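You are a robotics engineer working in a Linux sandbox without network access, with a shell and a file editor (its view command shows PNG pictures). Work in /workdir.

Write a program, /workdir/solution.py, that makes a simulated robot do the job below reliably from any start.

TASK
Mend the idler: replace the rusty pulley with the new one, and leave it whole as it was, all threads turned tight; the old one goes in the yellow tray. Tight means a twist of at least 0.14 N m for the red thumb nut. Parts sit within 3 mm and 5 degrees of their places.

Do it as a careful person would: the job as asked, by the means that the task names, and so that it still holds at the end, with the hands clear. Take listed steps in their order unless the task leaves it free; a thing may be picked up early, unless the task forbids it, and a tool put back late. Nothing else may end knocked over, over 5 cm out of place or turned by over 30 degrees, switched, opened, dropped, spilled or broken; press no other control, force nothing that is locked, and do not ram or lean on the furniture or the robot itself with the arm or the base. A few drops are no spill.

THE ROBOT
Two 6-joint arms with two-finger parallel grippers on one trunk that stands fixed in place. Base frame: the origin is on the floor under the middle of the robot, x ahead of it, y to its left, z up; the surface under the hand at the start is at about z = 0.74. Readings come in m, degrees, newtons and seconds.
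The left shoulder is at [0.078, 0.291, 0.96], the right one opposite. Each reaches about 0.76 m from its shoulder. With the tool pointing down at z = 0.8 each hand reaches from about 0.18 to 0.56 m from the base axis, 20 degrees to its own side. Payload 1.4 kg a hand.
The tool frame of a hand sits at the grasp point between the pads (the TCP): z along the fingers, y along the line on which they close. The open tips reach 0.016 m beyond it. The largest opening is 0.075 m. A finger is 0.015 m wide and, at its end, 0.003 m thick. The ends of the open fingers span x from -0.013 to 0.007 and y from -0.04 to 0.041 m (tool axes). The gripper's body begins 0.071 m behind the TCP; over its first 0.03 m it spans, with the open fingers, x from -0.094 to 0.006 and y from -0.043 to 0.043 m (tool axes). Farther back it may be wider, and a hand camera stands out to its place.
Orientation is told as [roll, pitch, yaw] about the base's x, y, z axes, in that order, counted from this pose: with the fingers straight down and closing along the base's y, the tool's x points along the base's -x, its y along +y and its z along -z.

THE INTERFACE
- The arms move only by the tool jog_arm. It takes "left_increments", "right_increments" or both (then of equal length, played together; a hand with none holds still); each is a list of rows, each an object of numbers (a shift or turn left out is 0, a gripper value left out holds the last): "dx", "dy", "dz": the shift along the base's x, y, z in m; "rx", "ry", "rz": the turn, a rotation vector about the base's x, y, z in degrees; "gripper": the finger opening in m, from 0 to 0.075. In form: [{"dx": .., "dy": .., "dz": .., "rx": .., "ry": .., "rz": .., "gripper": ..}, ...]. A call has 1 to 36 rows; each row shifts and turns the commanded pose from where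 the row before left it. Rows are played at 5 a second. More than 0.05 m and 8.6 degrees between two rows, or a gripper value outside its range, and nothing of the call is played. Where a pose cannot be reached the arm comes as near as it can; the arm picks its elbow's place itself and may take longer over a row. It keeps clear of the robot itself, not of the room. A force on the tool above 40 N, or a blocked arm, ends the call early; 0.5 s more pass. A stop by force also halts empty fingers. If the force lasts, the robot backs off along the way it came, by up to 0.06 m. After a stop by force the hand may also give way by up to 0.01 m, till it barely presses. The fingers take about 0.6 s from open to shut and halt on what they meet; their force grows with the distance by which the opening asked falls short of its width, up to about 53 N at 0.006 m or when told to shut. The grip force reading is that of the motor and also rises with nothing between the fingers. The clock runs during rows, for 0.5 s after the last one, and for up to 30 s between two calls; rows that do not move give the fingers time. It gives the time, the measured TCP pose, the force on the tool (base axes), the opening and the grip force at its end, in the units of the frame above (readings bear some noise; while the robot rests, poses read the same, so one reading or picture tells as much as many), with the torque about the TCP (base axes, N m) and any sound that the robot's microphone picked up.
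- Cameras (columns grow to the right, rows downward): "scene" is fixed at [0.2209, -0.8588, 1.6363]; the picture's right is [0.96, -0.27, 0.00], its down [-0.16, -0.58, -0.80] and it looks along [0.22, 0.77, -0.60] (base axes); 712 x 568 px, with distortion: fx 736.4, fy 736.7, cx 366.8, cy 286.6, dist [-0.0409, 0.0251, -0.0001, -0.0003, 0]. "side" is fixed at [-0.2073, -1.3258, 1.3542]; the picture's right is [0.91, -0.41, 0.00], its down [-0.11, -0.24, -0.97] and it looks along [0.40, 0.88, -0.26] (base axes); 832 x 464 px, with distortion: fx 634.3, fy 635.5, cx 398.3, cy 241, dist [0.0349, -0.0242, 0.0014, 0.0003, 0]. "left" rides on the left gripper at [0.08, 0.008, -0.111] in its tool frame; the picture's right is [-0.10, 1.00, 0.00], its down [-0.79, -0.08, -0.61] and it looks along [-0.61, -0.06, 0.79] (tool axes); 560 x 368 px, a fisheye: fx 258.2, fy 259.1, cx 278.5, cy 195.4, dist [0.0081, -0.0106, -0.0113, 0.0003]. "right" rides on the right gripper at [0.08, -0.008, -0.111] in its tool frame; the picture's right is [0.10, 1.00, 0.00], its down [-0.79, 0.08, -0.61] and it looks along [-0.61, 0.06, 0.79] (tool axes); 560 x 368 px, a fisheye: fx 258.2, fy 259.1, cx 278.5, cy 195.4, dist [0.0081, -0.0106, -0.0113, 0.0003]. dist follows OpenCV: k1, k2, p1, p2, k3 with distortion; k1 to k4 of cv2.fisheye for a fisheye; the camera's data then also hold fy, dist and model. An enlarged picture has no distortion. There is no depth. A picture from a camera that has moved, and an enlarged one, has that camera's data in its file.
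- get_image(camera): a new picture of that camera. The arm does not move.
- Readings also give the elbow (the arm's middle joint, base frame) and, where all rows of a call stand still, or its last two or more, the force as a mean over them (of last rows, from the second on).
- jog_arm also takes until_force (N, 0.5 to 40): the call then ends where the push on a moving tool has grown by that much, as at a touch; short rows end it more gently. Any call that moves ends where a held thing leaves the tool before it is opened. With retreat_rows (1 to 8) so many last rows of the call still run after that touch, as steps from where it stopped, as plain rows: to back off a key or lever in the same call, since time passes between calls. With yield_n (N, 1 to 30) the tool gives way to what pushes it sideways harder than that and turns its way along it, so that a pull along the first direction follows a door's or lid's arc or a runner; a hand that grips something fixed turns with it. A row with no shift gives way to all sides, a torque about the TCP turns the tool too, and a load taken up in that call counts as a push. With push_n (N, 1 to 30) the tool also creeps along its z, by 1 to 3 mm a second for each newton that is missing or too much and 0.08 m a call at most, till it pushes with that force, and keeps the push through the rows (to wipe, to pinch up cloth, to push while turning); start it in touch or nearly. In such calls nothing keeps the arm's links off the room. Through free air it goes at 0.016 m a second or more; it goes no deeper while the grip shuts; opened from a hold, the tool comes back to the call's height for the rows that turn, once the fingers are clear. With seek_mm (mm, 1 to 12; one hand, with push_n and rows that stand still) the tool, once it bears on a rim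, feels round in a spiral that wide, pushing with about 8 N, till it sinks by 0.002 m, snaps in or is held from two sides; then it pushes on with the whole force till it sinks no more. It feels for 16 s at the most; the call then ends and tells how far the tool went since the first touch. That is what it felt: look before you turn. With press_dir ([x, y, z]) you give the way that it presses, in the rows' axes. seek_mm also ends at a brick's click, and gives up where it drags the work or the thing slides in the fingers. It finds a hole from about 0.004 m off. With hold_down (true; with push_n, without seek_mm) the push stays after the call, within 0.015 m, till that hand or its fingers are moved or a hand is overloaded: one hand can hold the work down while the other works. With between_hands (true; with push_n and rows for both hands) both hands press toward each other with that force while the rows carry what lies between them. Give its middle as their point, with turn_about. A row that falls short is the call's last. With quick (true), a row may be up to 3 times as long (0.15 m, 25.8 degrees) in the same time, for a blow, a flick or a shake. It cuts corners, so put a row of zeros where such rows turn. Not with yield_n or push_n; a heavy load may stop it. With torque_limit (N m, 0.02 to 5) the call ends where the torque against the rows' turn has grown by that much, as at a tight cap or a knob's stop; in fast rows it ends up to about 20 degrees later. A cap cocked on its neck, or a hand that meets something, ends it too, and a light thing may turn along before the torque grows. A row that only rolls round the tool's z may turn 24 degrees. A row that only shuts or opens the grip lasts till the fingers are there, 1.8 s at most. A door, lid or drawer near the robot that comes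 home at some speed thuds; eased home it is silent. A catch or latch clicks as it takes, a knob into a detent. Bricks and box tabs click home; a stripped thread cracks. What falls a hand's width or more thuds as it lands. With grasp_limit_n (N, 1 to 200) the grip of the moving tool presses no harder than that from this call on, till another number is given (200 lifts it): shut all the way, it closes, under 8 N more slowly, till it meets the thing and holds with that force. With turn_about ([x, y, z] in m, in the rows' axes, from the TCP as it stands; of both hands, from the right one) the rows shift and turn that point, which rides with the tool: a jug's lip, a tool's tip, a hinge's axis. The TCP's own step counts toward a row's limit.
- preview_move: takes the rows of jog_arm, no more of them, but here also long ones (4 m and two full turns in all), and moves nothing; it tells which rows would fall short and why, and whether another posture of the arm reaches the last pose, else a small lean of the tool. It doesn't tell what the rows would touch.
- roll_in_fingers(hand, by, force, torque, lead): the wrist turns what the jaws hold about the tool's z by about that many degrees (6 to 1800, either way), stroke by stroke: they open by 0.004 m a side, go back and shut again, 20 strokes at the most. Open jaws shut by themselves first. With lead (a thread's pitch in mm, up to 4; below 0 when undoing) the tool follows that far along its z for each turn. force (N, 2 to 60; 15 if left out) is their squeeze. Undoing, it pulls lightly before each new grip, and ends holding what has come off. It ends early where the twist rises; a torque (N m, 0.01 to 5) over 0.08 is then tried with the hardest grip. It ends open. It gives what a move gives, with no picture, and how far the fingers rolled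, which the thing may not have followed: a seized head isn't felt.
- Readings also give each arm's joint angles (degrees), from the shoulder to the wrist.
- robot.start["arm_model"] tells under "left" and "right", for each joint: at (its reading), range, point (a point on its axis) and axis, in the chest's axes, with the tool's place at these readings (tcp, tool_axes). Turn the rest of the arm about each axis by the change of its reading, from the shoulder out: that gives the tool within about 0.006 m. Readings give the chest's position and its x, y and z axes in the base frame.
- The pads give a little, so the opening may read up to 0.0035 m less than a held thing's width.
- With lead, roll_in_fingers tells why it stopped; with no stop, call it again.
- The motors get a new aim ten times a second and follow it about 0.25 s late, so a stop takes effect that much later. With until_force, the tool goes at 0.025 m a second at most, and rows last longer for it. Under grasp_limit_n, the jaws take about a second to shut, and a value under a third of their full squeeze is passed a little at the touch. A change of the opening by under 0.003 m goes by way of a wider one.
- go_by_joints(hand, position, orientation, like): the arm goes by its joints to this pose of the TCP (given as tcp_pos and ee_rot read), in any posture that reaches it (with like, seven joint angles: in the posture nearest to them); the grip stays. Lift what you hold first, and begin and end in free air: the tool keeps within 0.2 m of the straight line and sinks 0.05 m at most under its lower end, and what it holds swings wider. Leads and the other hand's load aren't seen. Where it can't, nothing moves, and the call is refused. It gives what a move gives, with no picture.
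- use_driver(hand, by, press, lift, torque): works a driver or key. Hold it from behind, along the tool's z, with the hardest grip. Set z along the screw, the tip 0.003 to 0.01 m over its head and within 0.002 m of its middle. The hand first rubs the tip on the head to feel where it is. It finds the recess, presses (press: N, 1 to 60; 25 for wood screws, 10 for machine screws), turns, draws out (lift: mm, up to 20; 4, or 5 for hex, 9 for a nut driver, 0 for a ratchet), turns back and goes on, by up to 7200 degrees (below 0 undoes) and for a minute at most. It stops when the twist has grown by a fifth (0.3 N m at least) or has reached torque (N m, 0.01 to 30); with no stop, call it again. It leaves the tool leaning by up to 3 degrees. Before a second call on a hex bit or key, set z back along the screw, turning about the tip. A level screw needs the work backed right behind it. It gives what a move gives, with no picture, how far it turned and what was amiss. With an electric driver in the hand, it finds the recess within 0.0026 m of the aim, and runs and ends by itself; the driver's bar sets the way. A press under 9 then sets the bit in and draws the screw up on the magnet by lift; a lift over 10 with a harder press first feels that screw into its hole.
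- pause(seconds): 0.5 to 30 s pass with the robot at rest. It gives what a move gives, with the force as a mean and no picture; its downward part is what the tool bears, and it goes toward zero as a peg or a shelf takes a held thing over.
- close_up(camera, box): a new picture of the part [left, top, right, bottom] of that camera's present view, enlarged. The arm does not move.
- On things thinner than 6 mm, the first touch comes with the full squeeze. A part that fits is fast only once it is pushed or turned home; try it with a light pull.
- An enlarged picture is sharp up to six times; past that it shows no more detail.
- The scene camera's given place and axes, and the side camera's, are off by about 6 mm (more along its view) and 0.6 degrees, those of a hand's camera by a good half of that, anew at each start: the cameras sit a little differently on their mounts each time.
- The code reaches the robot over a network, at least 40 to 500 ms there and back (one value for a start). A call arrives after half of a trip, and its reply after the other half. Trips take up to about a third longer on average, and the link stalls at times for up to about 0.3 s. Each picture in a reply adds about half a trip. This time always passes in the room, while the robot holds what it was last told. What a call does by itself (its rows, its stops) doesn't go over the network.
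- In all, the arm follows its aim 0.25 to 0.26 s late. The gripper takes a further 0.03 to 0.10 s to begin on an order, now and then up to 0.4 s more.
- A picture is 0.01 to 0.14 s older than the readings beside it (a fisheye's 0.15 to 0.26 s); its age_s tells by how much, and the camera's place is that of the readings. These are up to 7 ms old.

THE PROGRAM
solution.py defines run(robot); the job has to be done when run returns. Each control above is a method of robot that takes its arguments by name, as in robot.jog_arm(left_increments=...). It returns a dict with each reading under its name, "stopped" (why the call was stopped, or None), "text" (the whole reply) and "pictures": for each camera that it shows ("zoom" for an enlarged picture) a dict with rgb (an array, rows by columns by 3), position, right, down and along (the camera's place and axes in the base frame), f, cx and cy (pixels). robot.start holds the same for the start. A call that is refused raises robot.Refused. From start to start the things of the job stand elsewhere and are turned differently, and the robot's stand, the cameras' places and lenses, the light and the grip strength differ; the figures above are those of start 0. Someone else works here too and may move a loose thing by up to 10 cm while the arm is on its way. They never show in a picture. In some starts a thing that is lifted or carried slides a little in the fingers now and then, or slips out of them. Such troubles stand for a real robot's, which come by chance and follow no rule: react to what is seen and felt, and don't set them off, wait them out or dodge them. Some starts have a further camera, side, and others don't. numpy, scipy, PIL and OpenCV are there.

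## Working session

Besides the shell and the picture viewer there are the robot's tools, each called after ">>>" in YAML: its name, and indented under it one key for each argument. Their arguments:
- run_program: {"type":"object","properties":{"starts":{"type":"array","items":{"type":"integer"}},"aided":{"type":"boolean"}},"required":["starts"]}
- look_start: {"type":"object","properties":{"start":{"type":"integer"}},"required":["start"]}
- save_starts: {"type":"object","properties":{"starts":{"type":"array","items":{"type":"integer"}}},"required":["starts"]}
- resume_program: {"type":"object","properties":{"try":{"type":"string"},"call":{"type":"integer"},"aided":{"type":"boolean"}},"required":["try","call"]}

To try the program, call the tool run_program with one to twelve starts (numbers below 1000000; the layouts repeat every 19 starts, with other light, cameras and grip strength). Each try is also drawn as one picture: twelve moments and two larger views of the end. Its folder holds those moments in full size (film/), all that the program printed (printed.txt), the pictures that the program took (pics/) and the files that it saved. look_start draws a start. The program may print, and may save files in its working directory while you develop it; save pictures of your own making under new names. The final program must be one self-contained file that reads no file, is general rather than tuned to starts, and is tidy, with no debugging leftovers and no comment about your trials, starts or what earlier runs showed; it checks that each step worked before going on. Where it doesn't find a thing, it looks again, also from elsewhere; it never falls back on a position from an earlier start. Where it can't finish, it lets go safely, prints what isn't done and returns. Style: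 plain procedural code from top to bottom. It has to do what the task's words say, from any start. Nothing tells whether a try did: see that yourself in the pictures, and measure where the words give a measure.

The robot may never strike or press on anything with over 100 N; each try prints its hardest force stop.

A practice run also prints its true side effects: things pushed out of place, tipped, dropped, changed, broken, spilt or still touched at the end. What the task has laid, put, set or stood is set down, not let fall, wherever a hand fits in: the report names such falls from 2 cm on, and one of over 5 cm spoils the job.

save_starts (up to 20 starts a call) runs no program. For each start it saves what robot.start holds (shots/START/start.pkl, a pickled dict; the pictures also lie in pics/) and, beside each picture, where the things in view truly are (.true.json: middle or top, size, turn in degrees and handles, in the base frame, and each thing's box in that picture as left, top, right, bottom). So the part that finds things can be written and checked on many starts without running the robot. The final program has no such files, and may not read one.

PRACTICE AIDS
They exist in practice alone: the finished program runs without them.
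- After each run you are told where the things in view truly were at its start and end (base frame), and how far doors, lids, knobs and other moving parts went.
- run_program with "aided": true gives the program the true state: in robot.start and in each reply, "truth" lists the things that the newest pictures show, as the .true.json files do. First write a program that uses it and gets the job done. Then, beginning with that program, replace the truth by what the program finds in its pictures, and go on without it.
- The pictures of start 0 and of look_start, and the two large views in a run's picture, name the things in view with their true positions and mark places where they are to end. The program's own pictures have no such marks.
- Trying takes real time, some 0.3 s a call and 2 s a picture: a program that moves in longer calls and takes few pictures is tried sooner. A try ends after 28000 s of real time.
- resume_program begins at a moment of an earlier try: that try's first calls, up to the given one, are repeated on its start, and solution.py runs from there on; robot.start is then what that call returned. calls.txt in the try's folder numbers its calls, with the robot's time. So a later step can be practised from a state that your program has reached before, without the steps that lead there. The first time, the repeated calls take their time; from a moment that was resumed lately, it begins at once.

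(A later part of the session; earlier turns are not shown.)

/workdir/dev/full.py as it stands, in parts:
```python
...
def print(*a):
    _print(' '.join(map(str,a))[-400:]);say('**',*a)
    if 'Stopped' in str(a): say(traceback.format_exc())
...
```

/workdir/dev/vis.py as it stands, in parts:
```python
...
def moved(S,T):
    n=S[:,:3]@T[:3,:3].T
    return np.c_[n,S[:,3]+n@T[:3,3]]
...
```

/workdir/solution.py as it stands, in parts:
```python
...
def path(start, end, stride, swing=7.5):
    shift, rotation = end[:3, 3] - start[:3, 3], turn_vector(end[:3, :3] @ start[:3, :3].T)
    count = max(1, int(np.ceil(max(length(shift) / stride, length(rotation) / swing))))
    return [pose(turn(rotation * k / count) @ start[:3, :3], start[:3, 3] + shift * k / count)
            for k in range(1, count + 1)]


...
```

View /workdir/dev/end026_0.png

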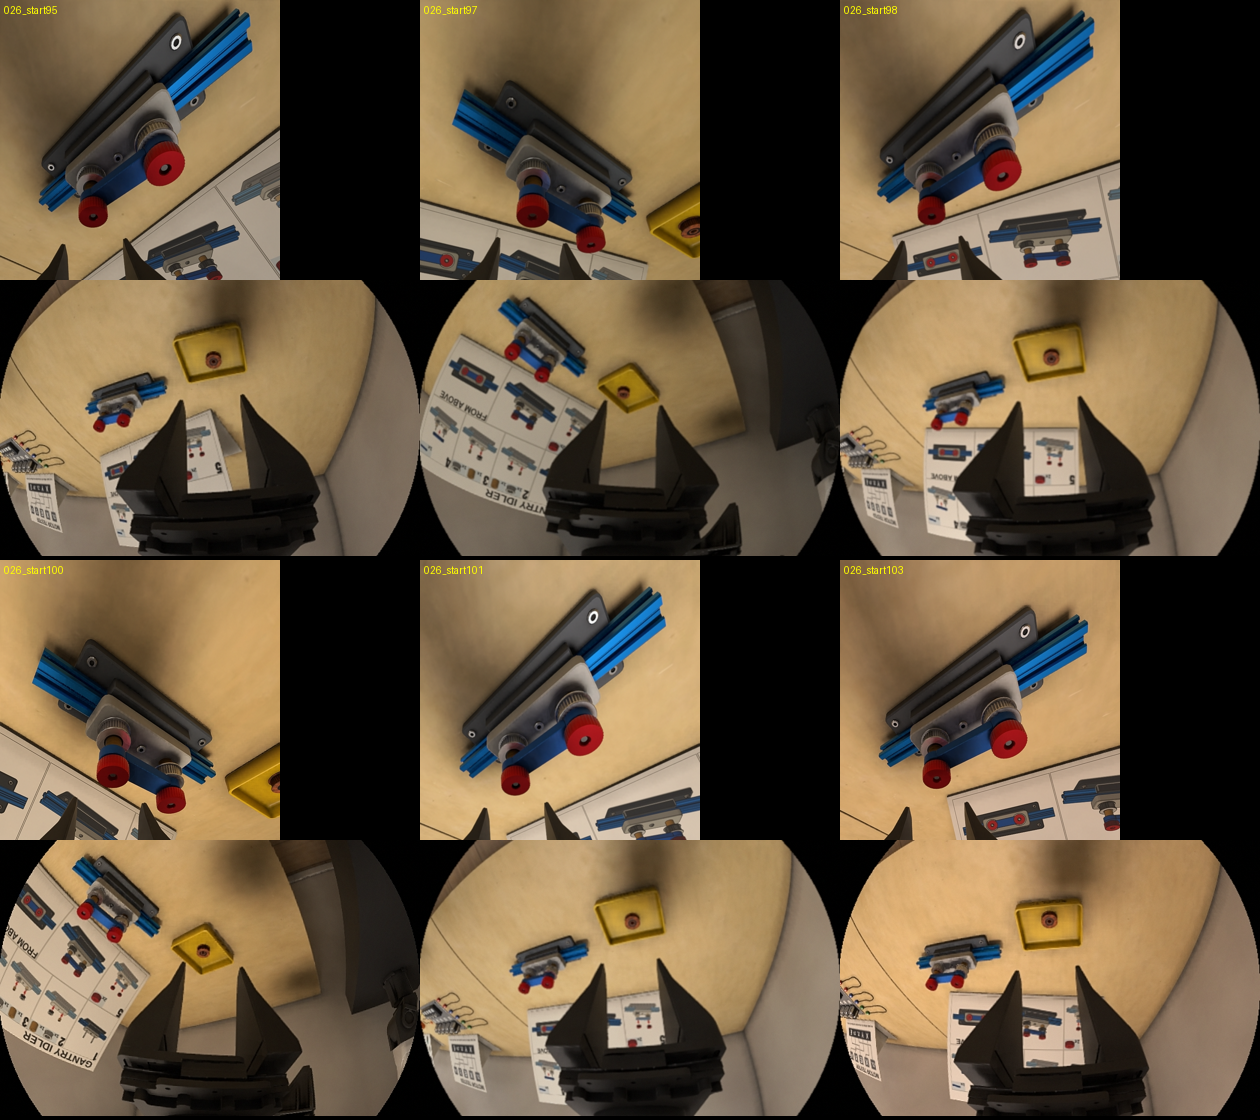

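View /workdir/dev/end026_1.png

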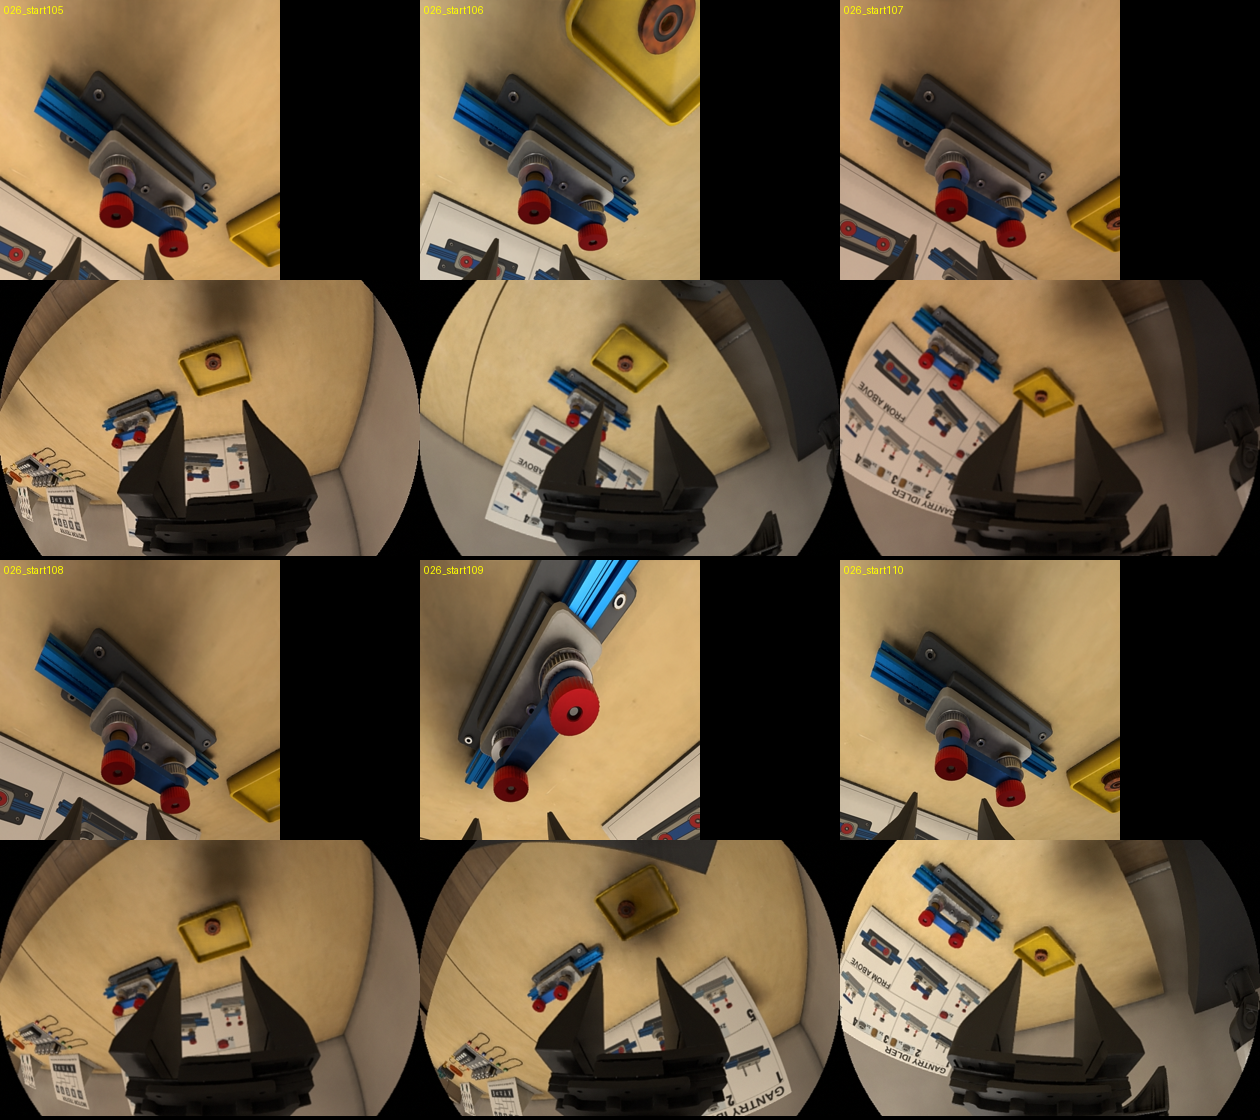

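>>> run_program:
  starts: [96,99,102,104,111,112,113,500003,271828,314159,777777,123456]
  aided: false

```text
start 96: the program ran to its end; ended at 866 s after 516 calls; force stops 0; side effects: none; picture: runs/027_start96/film.png
truly, at the start (base frame, m): pulley middle [0.556, 0.123, 0.747], turned -91.0 degrees; brass spacer middle [0.478, 0.08, 0.793], turned -90.0 degrees; pulley middle [0.478, 0.02, 0.793], turned -90.0 degrees; brass spacer middle [0.478, 0.02, 0.807], turned -90.0 degrees; idler bridge middle [0.478, 0.05, 0.819], turned -90.0 degrees; red thumb nut middle [0.478, 0.08, 0.83], turned -90.0 degrees; red thumb nut middle [0.478, 0.02, 0.83], turned -90.0 degrees; rusty pulley middle [0.478, 0.08, 0.807], turned -90.0 degrees; yellow tray top [0.438, 0.25, 0.744], turned -90.0 degrees; yellow tray middle [0.438, 0.25, 0.752], turned -90.0 degrees
truly, at the end (base frame, m): pulley middle [0.478, 0.079, 0.807], turned -115.0 degrees; brass spacer middle [0.478, 0.08, 0.793], turned -90.0 degrees; pulley middle [0.478, 0.02, 0.793], turned -90.0 degrees; brass spacer middle [0.478, 0.02, 0.807], turned -90.0 degrees; idler bridge middle [0.478, 0.05, 0.819], turned -90.0 degrees; red thumb nut middle [0.478, 0.08, 0.83], turned -123.0 degrees; red thumb nut middle [0.478, 0.02, 0.83], turned -123.0 degrees; rusty pulley middle [0.45, 0.252, 0.751], turned -54.0 degrees; yellow tray top [0.439, 0.25, 0.744], turned -90.0 degrees; yellow tray middle [0.439, 0.25, 0.752], turned -90.0 degrees
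The idler is mended.

start 99: the program ran to its end; ended at 973 s after 545 calls; force stops 0; side effects: none; picture: runs/027_start99/film.png
truly, at the start (base frame, m): pulley middle [0.388, -0.273, 0.747], turned 52.0 degrees; pulley middle [0.478, -0.13, 0.793], turned -90.0 degrees; brass spacer middle [0.478, -0.13, 0.807], turned -90.0 degrees; idler bridge middle [0.478, -0.1, 0.819], turned -90.0 degrees; red thumb nut middle [0.478, -0.07, 0.83], turned -90.0 degrees; red thumb nut middle [0.478, -0.13, 0.83], turned -90.0 degrees; rusty pulley middle [0.478, -0.07, 0.807], turned -90.0 degrees; yellow tray top [0.438, 0.1, 0.744], turned -90.0 degrees; yellow tray middle [0.438, 0.1, 0.752], turned -90.0 degrees
truly, at the end (base frame, m): pulley middle [0.478, -0.07, 0.807], turned 88.0 degrees; pulley middle [0.478, -0.13, 0.793], turned -90.0 degrees; brass spacer middle [0.478, -0.13, 0.807], turned -90.0 degrees; idler bridge middle [0.478, -0.101, 0.819], turned -90.0 degrees; red thumb nut middle [0.478, -0.07, 0.83], turned -36.0 degrees; red thumb nut middle [0.478, -0.13, 0.83], turned -44.0 degrees; rusty pulley middle [0.446, 0.105, 0.751], turned -89.0 degrees; yellow tray top [0.438, 0.1, 0.744], turned -90.0 degrees; yellow tray middle [0.438, 0.1, 0.752], turned -90.0 degrees
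screw the second nut tight: it is not where it should be
The idler is mended.

start 102: the program ran to its end; ended at 841 s after 519 calls; force stops 0; side effects: none; picture: runs/027_start102/film.png
truly, at the start (base frame, m): pulley middle [0.429, -0.044, 0.747], turned -153.0 degrees; brass spacer middle [0.478, 0.13, 0.793], turned -90.0 degrees; pulley middle [0.478, 0.07, 0.793], turned -90.0 degrees; brass spacer middle [0.478, 0.07, 0.807], turned -90.0 degrees; idler bridge middle [0.478, 0.1, 0.819], turned -90.0 degrees; red thumb nut middle [0.478, 0.13, 0.83], turned -90.0 degrees; red thumb nut middle [0.478, 0.07, 0.83], turned -90.0 degrees; rusty pulley middle [0.478, 0.13, 0.807], turned -90.0 degrees; yellow tray top [0.438, 0.3, 0.744], turned -90.0 degrees; yellow tray middle [0.438, 0.3, 0.752], turned -90.0 degrees
truly, at the end (base frame, m): pulley middle [0.478, 0.129, 0.807], turned -153.0 degrees; pulley middle [0.478, 0.07, 0.793], turned -90.0 degrees; brass spacer middle [0.478, 0.07, 0.807], turned -90.0 degrees; idler bridge middle [0.478, 0.1, 0.819], turned -90.0 degrees; red thumb nut middle [0.478, 0.13, 0.83], turned -109.0 degrees; red thumb nut middle [0.478, 0.07, 0.83], turned -133.0 degrees; rusty pulley middle [0.425, 0.3, 0.751], turned -55.0 degrees; yellow tray top [0.438, 0.3, 0.744], turned -90.0 degrees; yellow tray middle [0.438, 0.3, 0.752], turned -90.0 degrees
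The idler is mended.

start 104: the program ran to its end; ended at 856 s after 553 calls; force stops 0; side effects: none; picture: runs/027_start104/film.png
truly, at the start (base frame, m): pulley middle [0.607, 0.07, 0.747], turned -104.0 degrees; brass spacer middle [0.478, 0.08, 0.793], turned -90.0 degrees; pulley middle [0.478, 0.02, 0.793], turned -90.0 degrees; brass spacer middle [0.478, 0.02, 0.807], turned -90.0 degrees; idler bridge middle [0.478, 0.05, 0.819], turned -90.0 degrees; red thumb nut middle [0.478, 0.08, 0.83], turned -90.0 degrees; red thumb nut middle [0.478, 0.02, 0.83], turned -90.0 degrees; rusty pulley middle [0.478, 0.08, 0.807], turned -90.0 degrees; yellow tray top [0.438, 0.25, 0.744], turned -90.0 degrees; yellow tray middle [0.438, 0.25, 0.752], turned -90.0 degrees
truly, at the end (base frame, m): pulley middle [0.478, 0.079, 0.807], turned -80.0 degrees; brass spacer middle [0.478, 0.08, 0.793], turned -90.0 degrees; pulley middle [0.478, 0.02, 0.793], turned -90.0 degrees; brass spacer middle [0.478, 0.02, 0.807], turned -90.0 degrees; idler bridge middle [0.478, 0.05, 0.819], turned -90.0 degrees; red thumb nut middle [0.478, 0.08, 0.83], turned -116.0 degrees; red thumb nut middle [0.478, 0.02, 0.83], turned -124.0 degrees; rusty pulley middle [0.451, 0.251, 0.751], turned -54.0 degrees; yellow tray top [0.438, 0.253, 0.744], turned -90.0 degrees; yellow tray middle [0.438, 0.253, 0.752], turned -90.0 degrees
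put the new pulley on: it is not where it should be
The idler is mended.

start 111: the program ran to its end; ended at 875 s after 560 calls; force stops 0; side effects: none; picture: runs/027_start111/film.png
truly, at the start (base frame, m): pulley middle [0.572, -0.024, 0.747], turned 84.0 degrees; brass spacer middle [0.478, 0.08, 0.793], turned -90.0 degrees; pulley middle [0.478, 0.02, 0.793], turned -90.0 degrees; brass spacer middle [0.478, 0.02, 0.807], turned -90.0 degrees; idler bridge middle [0.478, 0.05, 0.819], turned -90.0 degrees; red thumb nut middle [0.478, 0.08, 0.83], turned -90.0 degrees; red thumb nut middle [0.478, 0.02, 0.83], turned -90.0 degrees; rusty pulley middle [0.478, 0.08, 0.807], turned -90.0 degrees; yellow tray top [0.366, 0.017, 0.744], turned -122.0 degrees; yellow tray middle [0.366, 0.017, 0.752], turned -122.0 degrees
truly, at the end (base frame, m): pulley middle [0.478, 0.079, 0.807], turned 120.0 degrees; brass spacer middle [0.478, 0.08, 0.793], turned -90.0 degrees; pulley middle [0.478, 0.02, 0.793], turned -90.0 degrees; brass spacer middle [0.478, 0.02, 0.807], turned -90.0 degrees; idler bridge middle [0.478, 0.05, 0.819], turned -90.0 degrees; red thumb nut middle [0.478, 0.08, 0.83], turned -143.0 degrees; red thumb nut middle [0.478, 0.02, 0.83], turned -130.0 degrees; rusty pulley middle [0.361, 0.023, 0.751], turned -99.0 degrees; yellow tray top [0.366, 0.016, 0.744], turned -122.0 degrees; yellow tray middle [0.366, 0.016, 0.752], turned -122.0 degrees
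The idler is mended.

start 112: the program ran to its end; ended at 845 s after 523 calls; force stops 0; side effects: none; picture: runs/027_start112/film.png
truly, at the start (base frame, m): pulley middle [0.475, -0.287, 0.747], turned 22.0 degrees; brass spacer middle [0.478, -0.07, 0.793], turned -90.0 degrees; pulley middle [0.478, -0.13, 0.793], turned -90.0 degrees; brass spacer middle [0.478, -0.13, 0.807], turned -90.0 degrees; idler bridge middle [0.478, -0.1, 0.819], turned -90.0 degrees; red thumb nut middle [0.478, -0.07, 0.83], turned -90.0 degrees; red thumb nut middle [0.478, -0.13, 0.83], turned -90.0 degrees; rusty pulley middle [0.478, -0.07, 0.807], turned -90.0 degrees; yellow tray top [0.438, 0.1, 0.744], turned -90.0 degrees; yellow tray middle [0.438, 0.1, 0.752], turned -90.0 degrees
truly, at the end (base frame, m): pulley middle [0.478, -0.07, 0.807], turned 58.0 degrees; brass spacer middle [0.478, -0.07, 0.793], turned -90.0 degrees; pulley middle [0.478, -0.13, 0.793], turned -90.0 degrees; brass spacer middle [0.478, -0.13, 0.807], turned -90.0 degrees; idler bridge middle [0.478, -0.101, 0.819], turned -90.0 degrees; red thumb nut middle [0.478, -0.07, 0.83], turned -17.0 degrees; red thumb nut middle [0.478, -0.13, 0.83], turned -34.0 degrees; rusty pulley middle [0.44, 0.102, 0.751], turned -91.0 degrees; yellow tray top [0.438, 0.1, 0.744], turned -90.0 degrees; yellow tray middle [0.438, 0.1, 0.752], turned -90.0 degrees
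The idler is mended.

start 113: the program ran to its end; ended at 941 s after 544 calls; force stops 0; side effects: none; picture: runs/027_start113/film.png
truly, at the start (base frame, m): pulley middle [0.554, -0.146, 0.747], turned 69.0 degrees; brass spacer middle [0.478, -0.07, 0.793], turned -90.0 degrees; pulley middle [0.478, -0.13, 0.793], turned -90.0 degrees; brass spacer middle [0.478, -0.13, 0.807], turned -90.0 degrees; idler bridge middle [0.478, -0.1, 0.819], turned -90.0 degrees; red thumb nut middle [0.478, -0.07, 0.83], turned -90.0 degrees; red thumb nut middle [0.478, -0.13, 0.83], turned -90.0 degrees; rusty pulley middle [0.478, -0.07, 0.807], turned -90.0 degrees; yellow tray top [0.438, 0.1, 0.744], turned -90.0 degrees; yellow tray middle [0.438, 0.1, 0.752], turned -90.0 degrees
truly, at the end (base frame, m): pulley middle [0.478, -0.07, 0.807], turned 94.0 degrees; brass spacer middle [0.478, -0.07, 0.793], turned -91.0 degrees; pulley middle [0.478, -0.13, 0.793], turned -90.0 degrees; brass spacer middle [0.478, -0.13, 0.807], turned -90.0 degrees; idler bridge middle [0.478, -0.101, 0.819], turned -90.0 degrees; red thumb nut middle [0.478, -0.07, 0.83], turned -25.0 degrees; red thumb nut middle [0.478, -0.13, 0.83], turned -24.0 degrees; rusty pulley middle [0.441, 0.101, 0.751], turned -90.0 degrees; yellow tray top [0.438, 0.1, 0.744], turned -90.0 degrees; yellow tray middle [0.438, 0.1, 0.752], turned -90.0 degrees
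The idler is mended.

start 500003: the program ran to its end; ended at 966 s after 541 calls; force stops 0; side effects: none; picture: runs/027_start500003/film.png
truly, at the start (base frame, m): pulley middle [0.554, -0.146, 0.747], turned 69.0 degrees; brass spacer middle [0.478, -0.07, 0.793], turned -90.0 degrees; pulley middle [0.478, -0.13, 0.793], turned -90.0 degrees; brass spacer middle [0.478, -0.13, 0.807], turned -90.0 degrees; idler bridge middle [0.478, -0.1, 0.819], turned -90.0 degrees; red thumb nut middle [0.478, -0.07, 0.83], turned -90.0 degrees; red thumb nut middle [0.478, -0.13, 0.83], turned -90.0 degrees; rusty pulley middle [0.478, -0.07, 0.807], turned -90.0 degrees; yellow tray top [0.438, 0.1, 0.744], turned -90.0 degrees; yellow tray middle [0.438, 0.1, 0.752], turned -90.0 degrees
truly, at the end (base frame, m): pulley middle [0.478, -0.071, 0.807], turned 94.0 degrees; brass spacer middle [0.478, -0.07, 0.793], turned -90.0 degrees; pulley middle [0.478, -0.13, 0.793], turned -90.0 degrees; brass spacer middle [0.478, -0.13, 0.807], turned -90.0 degrees; idler bridge middle [0.478, -0.101, 0.819], turned -90.0 degrees; red thumb nut middle [0.478, -0.07, 0.83], turned -30.0 degrees; red thumb nut middle [0.478, -0.13, 0.83], turned -58.0 degrees; rusty pulley middle [0.439, 0.099, 0.751], turned -89.0 degrees; yellow tray top [0.438, 0.1, 0.744], turned -90.0 degrees; yellow tray middle [0.438, 0.1, 0.752], turned -90.0 degrees
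The idler is mended.

start 271828: the program ran to its end; ended at 869 s after 547 calls; force stops 0; side effects: none; picture: runs/027_start271828/film.png
truly, at the start (base frame, m): pulley middle [0.474, 0.305, 0.747], turned -103.0 degrees; brass spacer middle [0.387, 0.288, 0.793], turned -45.0 degrees; pulley middle [0.43, 0.246, 0.793], turned -45.0 degrees; brass spacer middle [0.43, 0.246, 0.807], turned -45.0 degrees; idler bridge middle [0.409, 0.267, 0.819], turned -45.0 degrees; red thumb nut middle [0.387, 0.288, 0.83], turned -45.0 degrees; red thumb nut middle [0.43, 0.246, 0.83], turned -45.0 degrees; rusty pulley middle [0.387, 0.289, 0.807], turned -45.0 degrees; yellow tray top [0.239, 0.38, 0.744], turned -45.0 degrees; yellow tray middle [0.239, 0.38, 0.752], turned -45.0 degrees; leaflet middle [0.518, 0.54, 0.873], turned -35.0 degrees
truly, at the end (base frame, m): pulley middle [0.388, 0.288, 0.807], turned -78.0 degrees; brass spacer middle [0.388, 0.289, 0.793], turned -45.0 degrees; pulley middle [0.43, 0.246, 0.793], turned -45.0 degrees; brass spacer middle [0.43, 0.246, 0.807], turned -45.0 degrees; idler bridge middle [0.408, 0.267, 0.819], turned -45.0 degrees; red thumb nut middle [0.387, 0.288, 0.83], turned -42.0 degrees; red thumb nut middle [0.43, 0.246, 0.83], turned -55.0 degrees; rusty pulley middle [0.254, 0.368, 0.751], turned -104.0 degrees; yellow tray top [0.239, 0.38, 0.744], turned -45.0 degrees; yellow tray middle [0.239, 0.38, 0.752], turned -45.0 degrees; leaflet middle [0.518, 0.54, 0.873], turned -35.0 degrees
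The idler is mended.

start 314159: the program ran to its end; ended at 921 s after 564 calls; force stops 0; side effects: none; picture: runs/027_start314159/film.png
truly, at the start (base frame, m): pulley middle [0.468, -0.19, 0.747], turned -95.0 degrees; brass spacer middle [0.478, 0.03, 0.793], turned -90.0 degrees; pulley middle [0.478, -0.03, 0.793], turned -90.0 degrees; brass spacer middle [0.478, -0.03, 0.807], turned -90.0 degrees; idler bridge middle [0.478, 0.0, 0.819], turned -90.0 degrees; red thumb nut middle [0.478, 0.03, 0.83], turned -90.0 degrees; red thumb nut middle [0.478, -0.03, 0.83], turned -90.0 degrees; rusty pulley middle [0.478, 0.03, 0.807], turned -90.0 degrees; yellow tray top [0.438, 0.2, 0.744], turned -90.0 degrees; yellow tray middle [0.438, 0.2, 0.752], turned -90.0 degrees
truly, at the end (base frame, m): pulley middle [0.478, 0.03, 0.807], turned -71.0 degrees; brass spacer middle [0.478, 0.03, 0.793], turned -90.0 degrees; pulley middle [0.478, -0.03, 0.793], turned -90.0 degrees; brass spacer middle [0.478, -0.03, 0.807], turned -90.0 degrees; idler bridge middle [0.478, 0.0, 0.819], turned -90.0 degrees; red thumb nut middle [0.478, 0.03, 0.83], turned -45.0 degrees; red thumb nut middle [0.478, -0.03, 0.83], turned -79.0 degrees; rusty pulley middle [0.427, 0.199, 0.751], turned -63.0 degrees; yellow tray top [0.439, 0.2, 0.744], turned -90.0 degrees; yellow tray middle [0.439, 0.2, 0.752], turned -90.0 degrees
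The idler is mended.

start 777777: the program ran to its end; ended at 896 s after 560 calls; force stops 0; side effects: none; picture: runs/027_start777777/film.png
truly, at the start (base frame, m): pulley middle [0.354, -0.03, 0.747], turned -173.0 degrees; brass spacer middle [0.478, -0.02, 0.793], turned -90.0 degrees; pulley middle [0.478, -0.08, 0.793], turned -90.0 degrees; brass spacer middle [0.478, -0.08, 0.807], turned -90.0 degrees; idler bridge middle [0.478, -0.05, 0.819], turned -90.0 degrees; red thumb nut middle [0.478, -0.02, 0.83], turned -90.0 degrees; red thumb nut middle [0.478, -0.08, 0.83], turned -90.0 degrees; rusty pulley middle [0.478, -0.02, 0.807], turned -90.0 degrees; yellow tray top [0.438, 0.15, 0.744], turned -90.0 degrees; yellow tray middle [0.438, 0.15, 0.752], turned -90.0 degrees; leaflet middle [0.682, -0.007, 0.873], turned -100.0 degrees
truly, at the end (base frame, m): pulley middle [0.479, -0.02, 0.807], turned -172.0 degrees; brass spacer middle [0.478, -0.02, 0.793], turned -90.0 degrees; pulley middle [0.478, -0.08, 0.793], turned -90.0 degrees; brass spacer middle [0.478, -0.08, 0.807], turned -90.0 degrees; idler bridge middle [0.478, -0.051, 0.819], turned -90.0 degrees; red thumb nut middle [0.478, -0.02, 0.83], turned -40.0 degrees; red thumb nut middle [0.478, -0.08, 0.83], turned -57.0 degrees; rusty pulley middle [0.449, 0.151, 0.751], turned -68.0 degrees; yellow tray top [0.438, 0.15, 0.744], turned -90.0 degrees; yellow tray middle [0.438, 0.15, 0.752], turned -90.0 degrees
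The idler is mended.

start 123456: the program ran to its end; ended at 923 s after 563 calls; force stops 0; side effects: none; picture: runs/027_start123456/film.png
truly, at the start (base frame, m): pulley middle [0.468, -0.19, 0.747], turned -95.0 degrees; brass spacer middle [0.478, 0.03, 0.793], turned -90.0 degrees; pulley middle [0.478, -0.03, 0.793], turned -90.0 degrees; brass spacer middle [0.478, -0.03, 0.807], turned -90.0 degrees; idler bridge middle [0.478, 0.0, 0.819], turned -90.0 degrees; red thumb nut middle [0.478, 0.03, 0.83], turned -90.0 degrees; red thumb nut middle [0.478, -0.03, 0.83], turned -90.0 degrees; rusty pulley middle [0.478, 0.03, 0.807], turned -90.0 degrees; yellow tray top [0.438, 0.2, 0.744], turned -90.0 degrees; yellow tray middle [0.438, 0.2, 0.752], turned -90.0 degrees; leaflet middle [0.681, 0.023, 0.873], turned -89.0 degrees
truly, at the end (base frame, m): pulley middle [0.478, 0.03, 0.807], turned -71.0 degrees; brass spacer middle [0.478, 0.03, 0.793], turned -90.0 degrees; pulley middle [0.478, -0.03, 0.793], turned -90.0 degrees; brass spacer middle [0.478, -0.03, 0.807], turned -90.0 degrees; idler bridge middle [0.478, 0.0, 0.819], turned -90.0 degrees; red thumb nut middle [0.478, 0.03, 0.83], turned -60.0 degrees; red thumb nut middle [0.478, -0.03, 0.83], turned -94.0 degrees; rusty pulley middle [0.428, 0.198, 0.751], turned -66.0 degrees; yellow tray top [0.439, 0.2, 0.744], turned -90.0 degrees; yellow tray middle [0.439, 0.2, 0.752], turned -90.0 degrees
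The idler is mended.
```

```bash
cd /workdir; md5sum solution.py; python3 - <<'E'
from PIL import Image, ImageDraw
import glob, os
ds=sorted(glob.glob('runs/027_start*'), key=lambda d:int(d.split('start')[1]))
W,H=420,280
for half in (0,1):
    sheet=Image.new('RGB',(3*W,4*H),(0,0,0))
    for k,d in enumerate(ds[half*6:half*6+6]):
        zooms=sorted(glob.glob(d+'/pics/*_zoom.png'))
        a=Image.open(zooms[-3]).convert('RGB'); b=Image.open(sorted(glob.glob(d+'/film/*.png'))[-1]).convert('RGB')
        a.thumbnail((W,H)); b.thumbnail((W,H))
        x,y=(k%3)*W,(k//3)*2*H
        sheet.paste(a,(x,y)); sheet.paste(b,(x,y+H))
        ImageDraw.Draw(sheet).text((x+4,y+4),os.path.basename(d),fill=(255,255,0))
    sheet.save(f'dev/end027_{half}.png')
E
```

```text
81e9bff258bc5e2aa6696d36e4df7f06  solution.py
```

View /workdir/dev/end027_0.png

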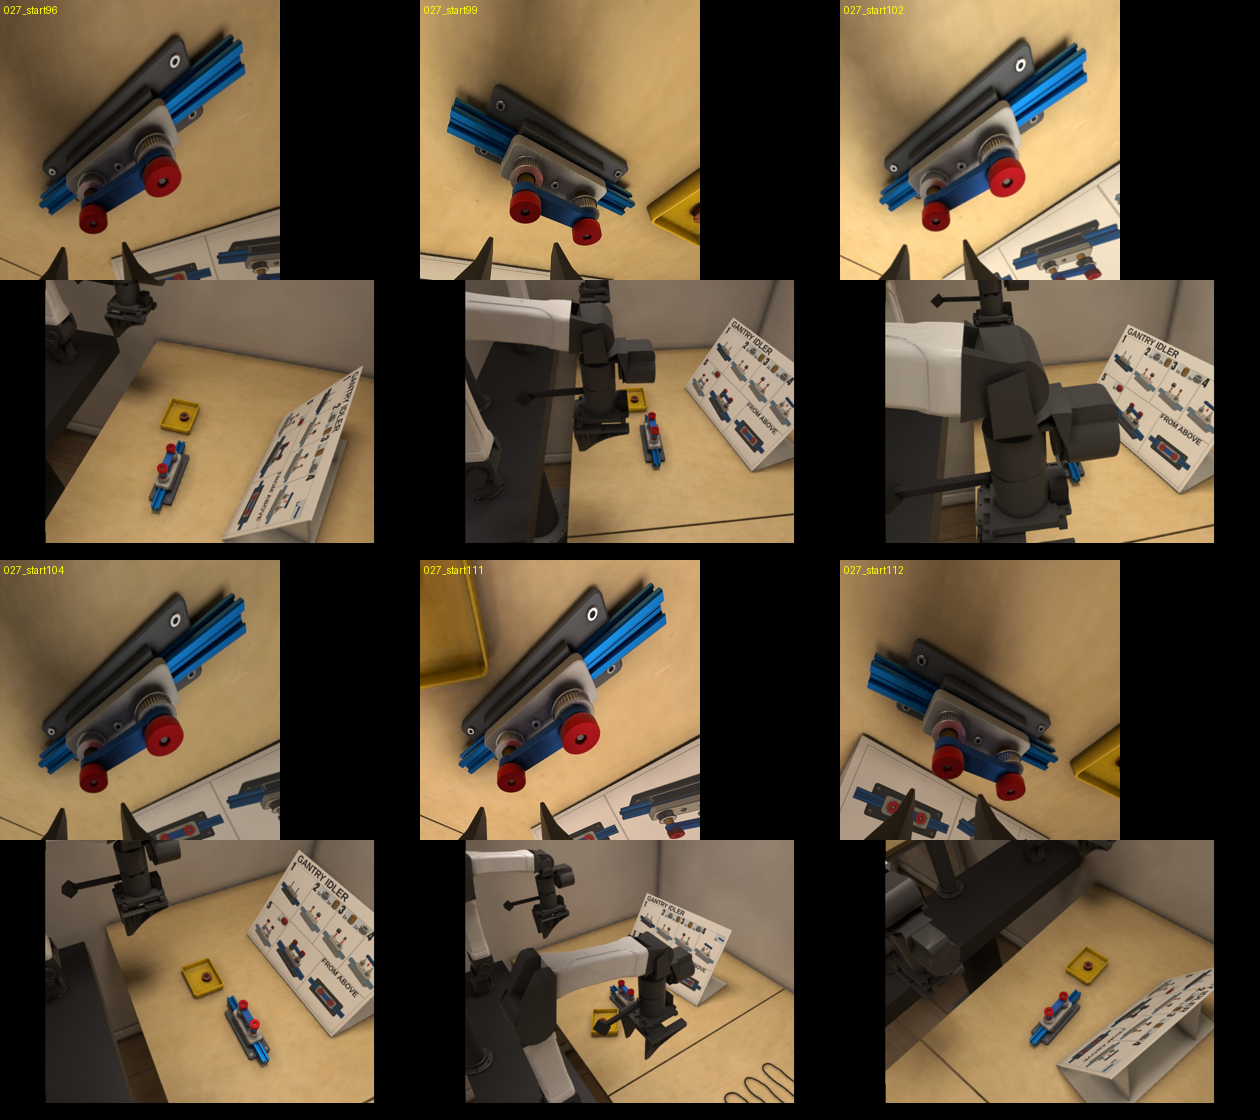

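View /workdir/dev/end027_1.png

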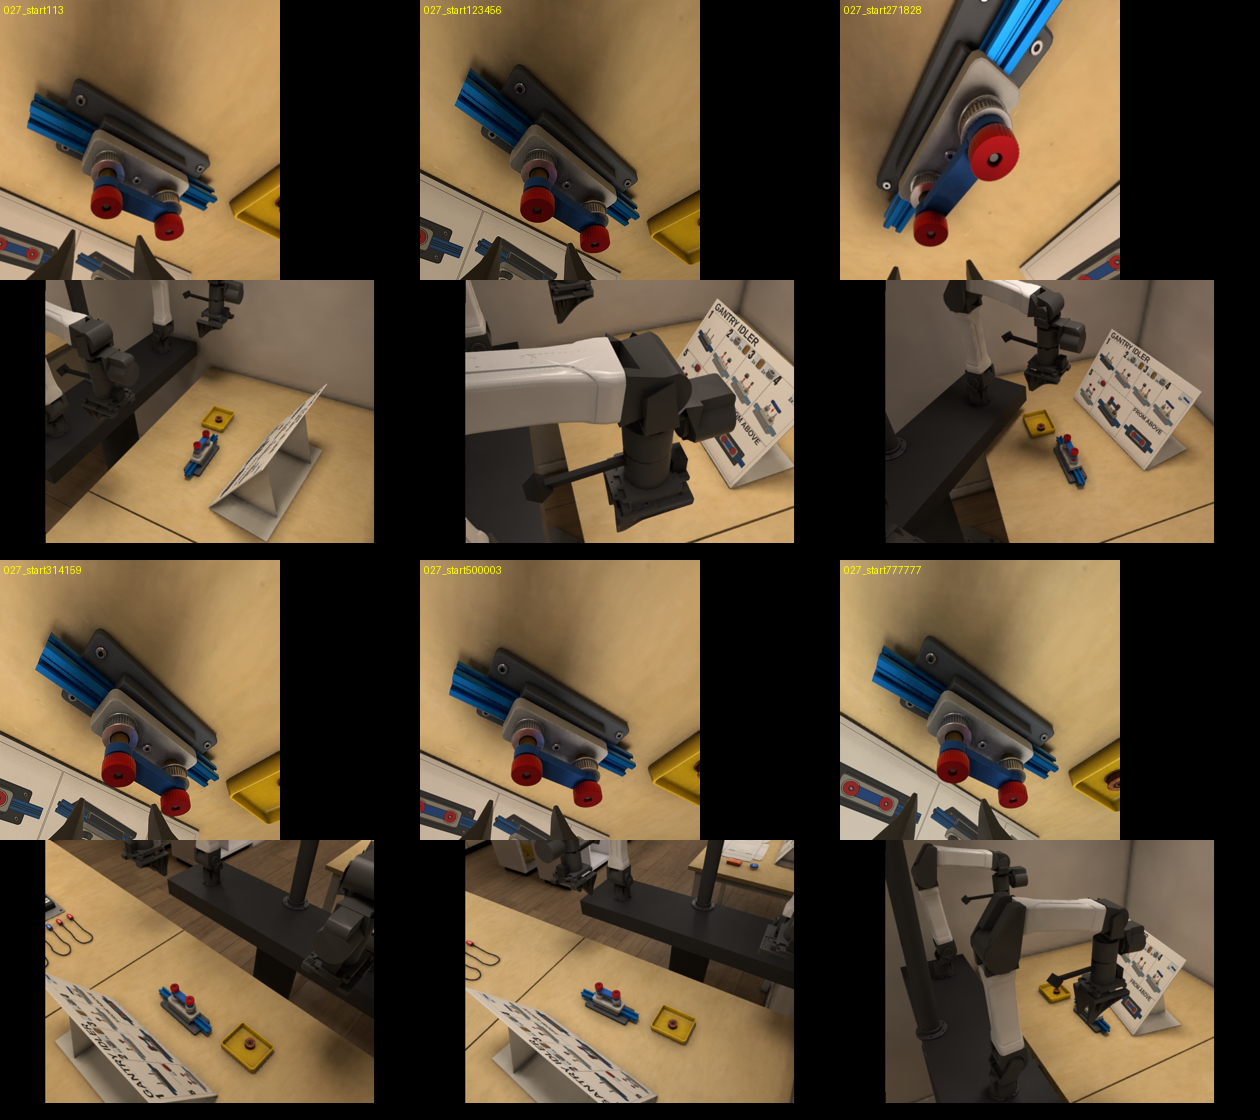

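```bash
cd /workdir; for s in 027_start99 027_start104 026_start101 026_start105; do echo $s; ls runs/$s/pics | grep png | sed 's/.png//' | tr '\n' ' '; echo; ls runs/$s/film | tr '\n' ' '; echo; done
```

```text
027_start99
000_left 000_right 000_scene 000_side 004_zoom 006_right 008_zoom 011_zoom 013_zoom 016_zoom 018_zoom 019_zoom 022_right 024_right 027_right 028_zoom 030_zoom 032_zoom 095_right 096_zoom 108_zoom 110_zoom 111_zoom 166_right 167_zoom 179_zoom 181_zoom 182_zoom 194_right 195_zoom 206_zoom 208_zoom 209_zoom 224_right 225_zoom 236_zoom 238_zoom 245_zoom 247_zoom 248_zoom 250_zoom 251_zoom 253_zoom 254_zoom 270_zoom 271_zoom 273_zoom 280_zoom 282_zoom 283_zoom 285_zoom 286_zoom 288_zoom 289_zoom 301_zoom 302_zoom 304_zoom 310_zoom 312_zoom 313_zoom 323_zoom 324_zoom 326_zoom 327_zoom 348_zoom 349_zoom 361_zoom 362_zoom 443_zoom 444_zoom 446_zoom 448_right 449_zoom 452_zoom 458_zoom 460_zoom 461_zoom 463_zoom 464_zoom 466_zoom 467_zoom 475_zoom 476_zoom 479_zoom 480_zoom 500_zoom 501_zoom 513_zoom 514_zoom 594_zoom 595_zoom 597_right 599_right 600_zoom 
00_0s.png 01_39s.png 02_76s.png 03_112s.png 04_162s.png 05_228s.png 06_323s.png 07_446s.png 08_616s.png 09_721s.png 10_848s.png 11_973s.png 
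027_start104
000_left 000_right 000_scene 000_side 004_zoom 006_left 008_zoom 011_zoom 013_zoom 016_zoom 018_zoom 019_zoom 022_left 024_left 025_zoom 026_zoom 029_left 030_zoom 032_left 033_zoom 036_zoom 037_zoom 100_left 101_zoom 113_zoom 116_zoom 117_zoom 171_left 172_zoom 184_zoom 187_zoom 188_zoom 199_left 200_zoom 213_zoom 216_zoom 217_zoom 232_left 233_zoom 245_zoom 248_zoom 250_left 251_zoom 253_zoom 259_zoom 261_zoom 262_zoom 265_zoom 266_zoom 268_zoom 269_zoom 271_zoom 272_zoom 274_zoom 275_zoom 292_zoom 293_zoom 295_zoom 301_zoom 303_zoom 304_zoom 307_zoom 308_zoom 310_zoom 311_zoom 313_zoom 314_zoom 316_zoom 317_zoom 328_zoom 329_zoom 332_zoom 338_zoom 340_zoom 341_zoom 343_zoom 344_zoom 346_zoom 347_zoom 357_zoom 358_zoom 360_zoom 361_zoom 382_zoom 383_zoom 397_zoom 398_zoom 466_zoom 467_zoom 469_zoom 476_zoom 478_zoom 479_zoom 481_zoom 482_zoom 491_zoom 492_zoom 494_zoom 495_zoom 515_zoom 516_zoom 530_zoom 531_zoom 600_zoom 601_zoom 603_left 606_left 607_zoom 
00_0s.png 01_38s.png 02_72s.png 03_105s.png 04_154s.png 05_218s.png 06_275s.png 07_384s.png 08_532s.png 09_658s.png 10_769s.png 11_856s.png 
026_start101
000_left 000_right 000_scene 000_side 004_zoom 006_left 008_zoom 011_zoom 013_zoom 016_zoom 018_zoom 019_zoom 022_left 024_left 025_zoom 028_zoom 029_zoom 093_left 094_zoom 106_zoom 109_zoom 110_zoom 165_left 166_zoom 178_zoom 180_zoom 181_zoom 193_left 194_zoom 206_zoom 208_zoom 209_zoom 224_left 225_zoom 237_zoom 239_zoom 241_left 242_zoom 244_zoom 251_zoom 253_zoom 254_zoom 256_zoom 257_zoom 259_zoom 260_zoom 276_zoom 277_zoom 279_zoom 286_zoom 288_zoom 289_zoom 291_zoom 292_zoom 304_zoom 305_zoom 308_zoom 314_zoom 316_zoom 317_zoom 319_zoom 320_zoom 322_zoom 323_zoom 325_zoom 326_zoom 328_zoom 329_zoom 331_zoom 332_zoom 342_zoom 343_zoom 345_zoom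 346_zoom 367_zoom 368_zoom 382_zoom 383_zoom 453_zoom 454_zoom 456_zoom 462_zoom 464_zoom 465_zoom 467_zoom 468_zoom 470_zoom 471_zoom 480_zoom 481_zoom 483_zoom 484_zoom 504_zoom 505_zoom 517_zoom 518_zoom 597_zoom 598_zoom 600_left 602_left 603_zoom 
00_0s.png 01_36s.png 02_70s.png 03_104s.png 04_149s.png 05_212s.png 06_267s.png 07_369s.png 08_514s.png 09_634s.png 10_744s.png 11_868s.png 
026_start105
000_left 000_right 000_scene 000_side 004_zoom 006_left 008_zoom 011_zoom 013_zoom 016_zoom 018_zoom 019_zoom 022_left 024_left 025_zoom 028_zoom 029_zoom 093_left 094_zoom 106_zoom 109_zoom 110_zoom 165_left 166_zoom 177_zoom 179_zoom 180_zoom 192_left 193_zoom 205_zoom 207_zoom 208_zoom 223_left 224_zoom 237_zoom 239_zoom 241_left 242_zoom 244_zoom 251_zoom 253_zoom 254_zoom 256_zoom 257_zoom 259_zoom 260_zoom 276_zoom 277_zoom 280_zoom 282_right 285_zoom 287_zoom 289_zoom 291_zoom 293_zoom 300_zoom 302_zoom 303_zoom 305_zoom 306_zoom 308_zoom 309_zoom 320_zoom 321_zoom 324_zoom 330_zoom 332_zoom 333_zoom 335_zoom 336_zoom 338_zoom 339_zoom 349_zoom 350_zoom 352_zoom 353_zoom 374_zoom 375_zoom 389_zoom 390_zoom 459_zoom 460_zoom 462_zoom 469_zoom 471_zoom 472_zoom 474_zoom 475_zoom 477_zoom 478_zoom 480_zoom 481_zoom 489_zoom 490_zoom 492_zoom 493_zoom 514_zoom 515_zoom 528_zoom 529_zoom 599_zoom 600_zoom 603_left 606_left 607_zoom 
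00_0s.png 01_39s.png 02_75s.png 03_111s.png 04_155s.png 05_221s.png 06_310s.png 07_426s.png 08_590s.png 09_692s.png 10_811s.png 11_905s.png 
```

View /workdir/runs/027_start99/film.png

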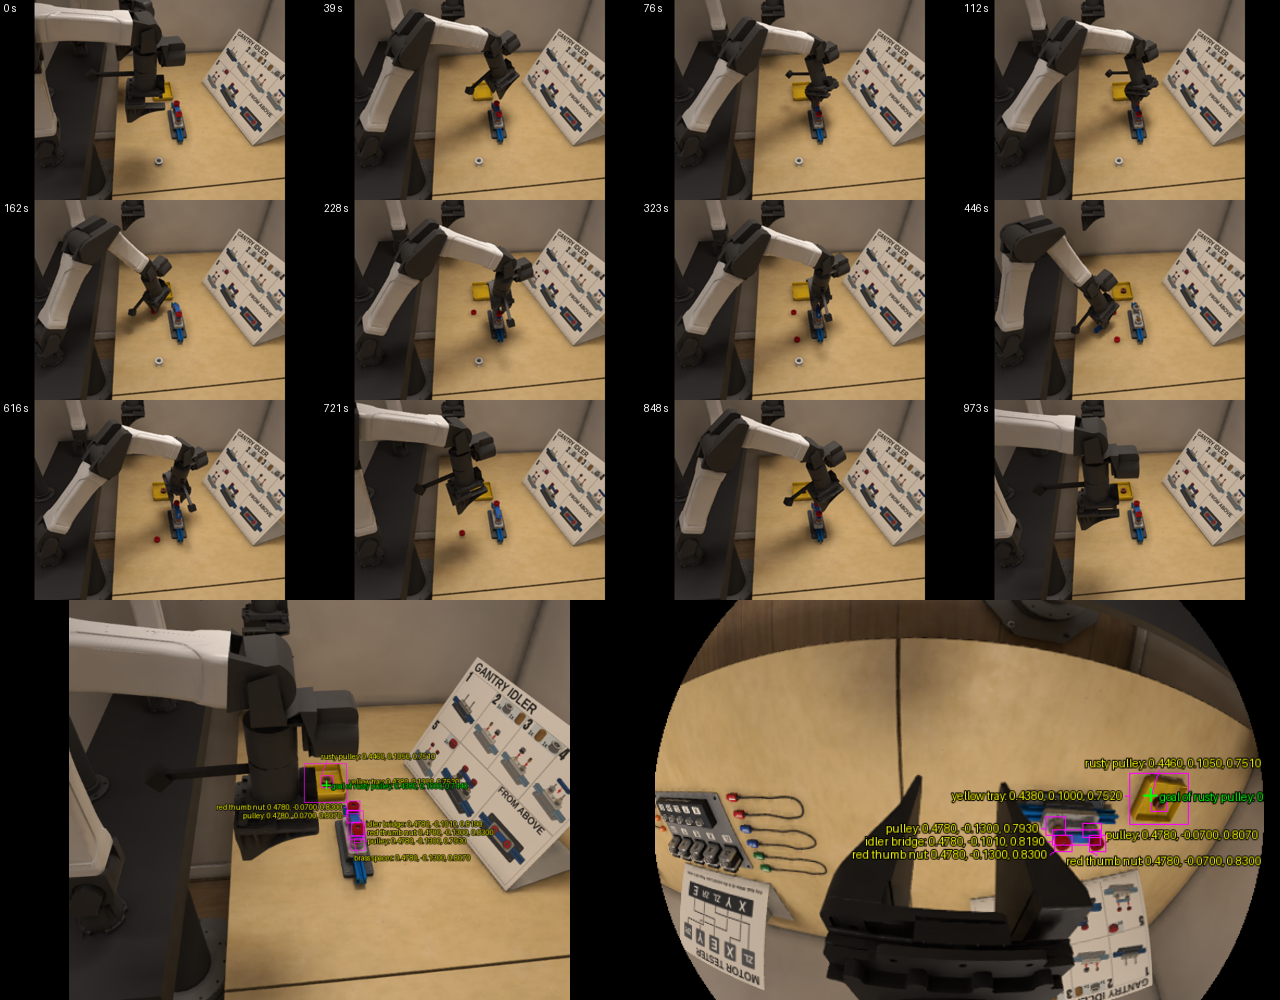

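```bash
cd /workdir; python3 - <<'E'
from PIL import Image, ImageDraw
rows=[('027_start99',['179_zoom','446_zoom','448_right','449_zoom']),
      ('027_start104',['033_zoom','248_zoom','250_left','251_zoom']),
      ('026_start101',['025_zoom','239_zoom','241_left','242_zoom']),
      ('026_start105',['025_zoom','239_zoom','241_left','242_zoom'])]
W,H=330,250
sheet=Image.new('RGB',(4*W,4*H))
for r,(d,names) in enumerate(rows):
    for c,n in enumerate(names):
        im=Image.open(f'runs/{d}/pics/{n}.png').convert('RGB'); im.thumbnail((W,H))
        sheet.paste(im,(c*W,r*H)); ImageDraw.Draw(sheet).text((c*W+3,r*H+3),d+' '+n,fill=(0,0,255))
sheet.save('dev/moved.png')
E
python3 - <<'E'
import ast,re
src=open('/workdir/solution.py').read()
ast.parse(src)
print('open(' in src, 'truth' in src, 'pickle' in src, max(map(len,src.splitlines())))
print([l for l in src.splitlines() if 'print(' in l])
E
cmp solution.py runs/027_start99/solution.py && cmp solution.py runs/026_start106/solution.py && echo same
```

```text
False False False 120
["            print(f'{name}: {mishap}')", "            print(f'clear away: {trouble}')", "        print('The idler is mended.')", '        print(f\'Stopped: {trouble}. Not done: {", ".join(step[0] for step in steps)}.\')']
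same
```

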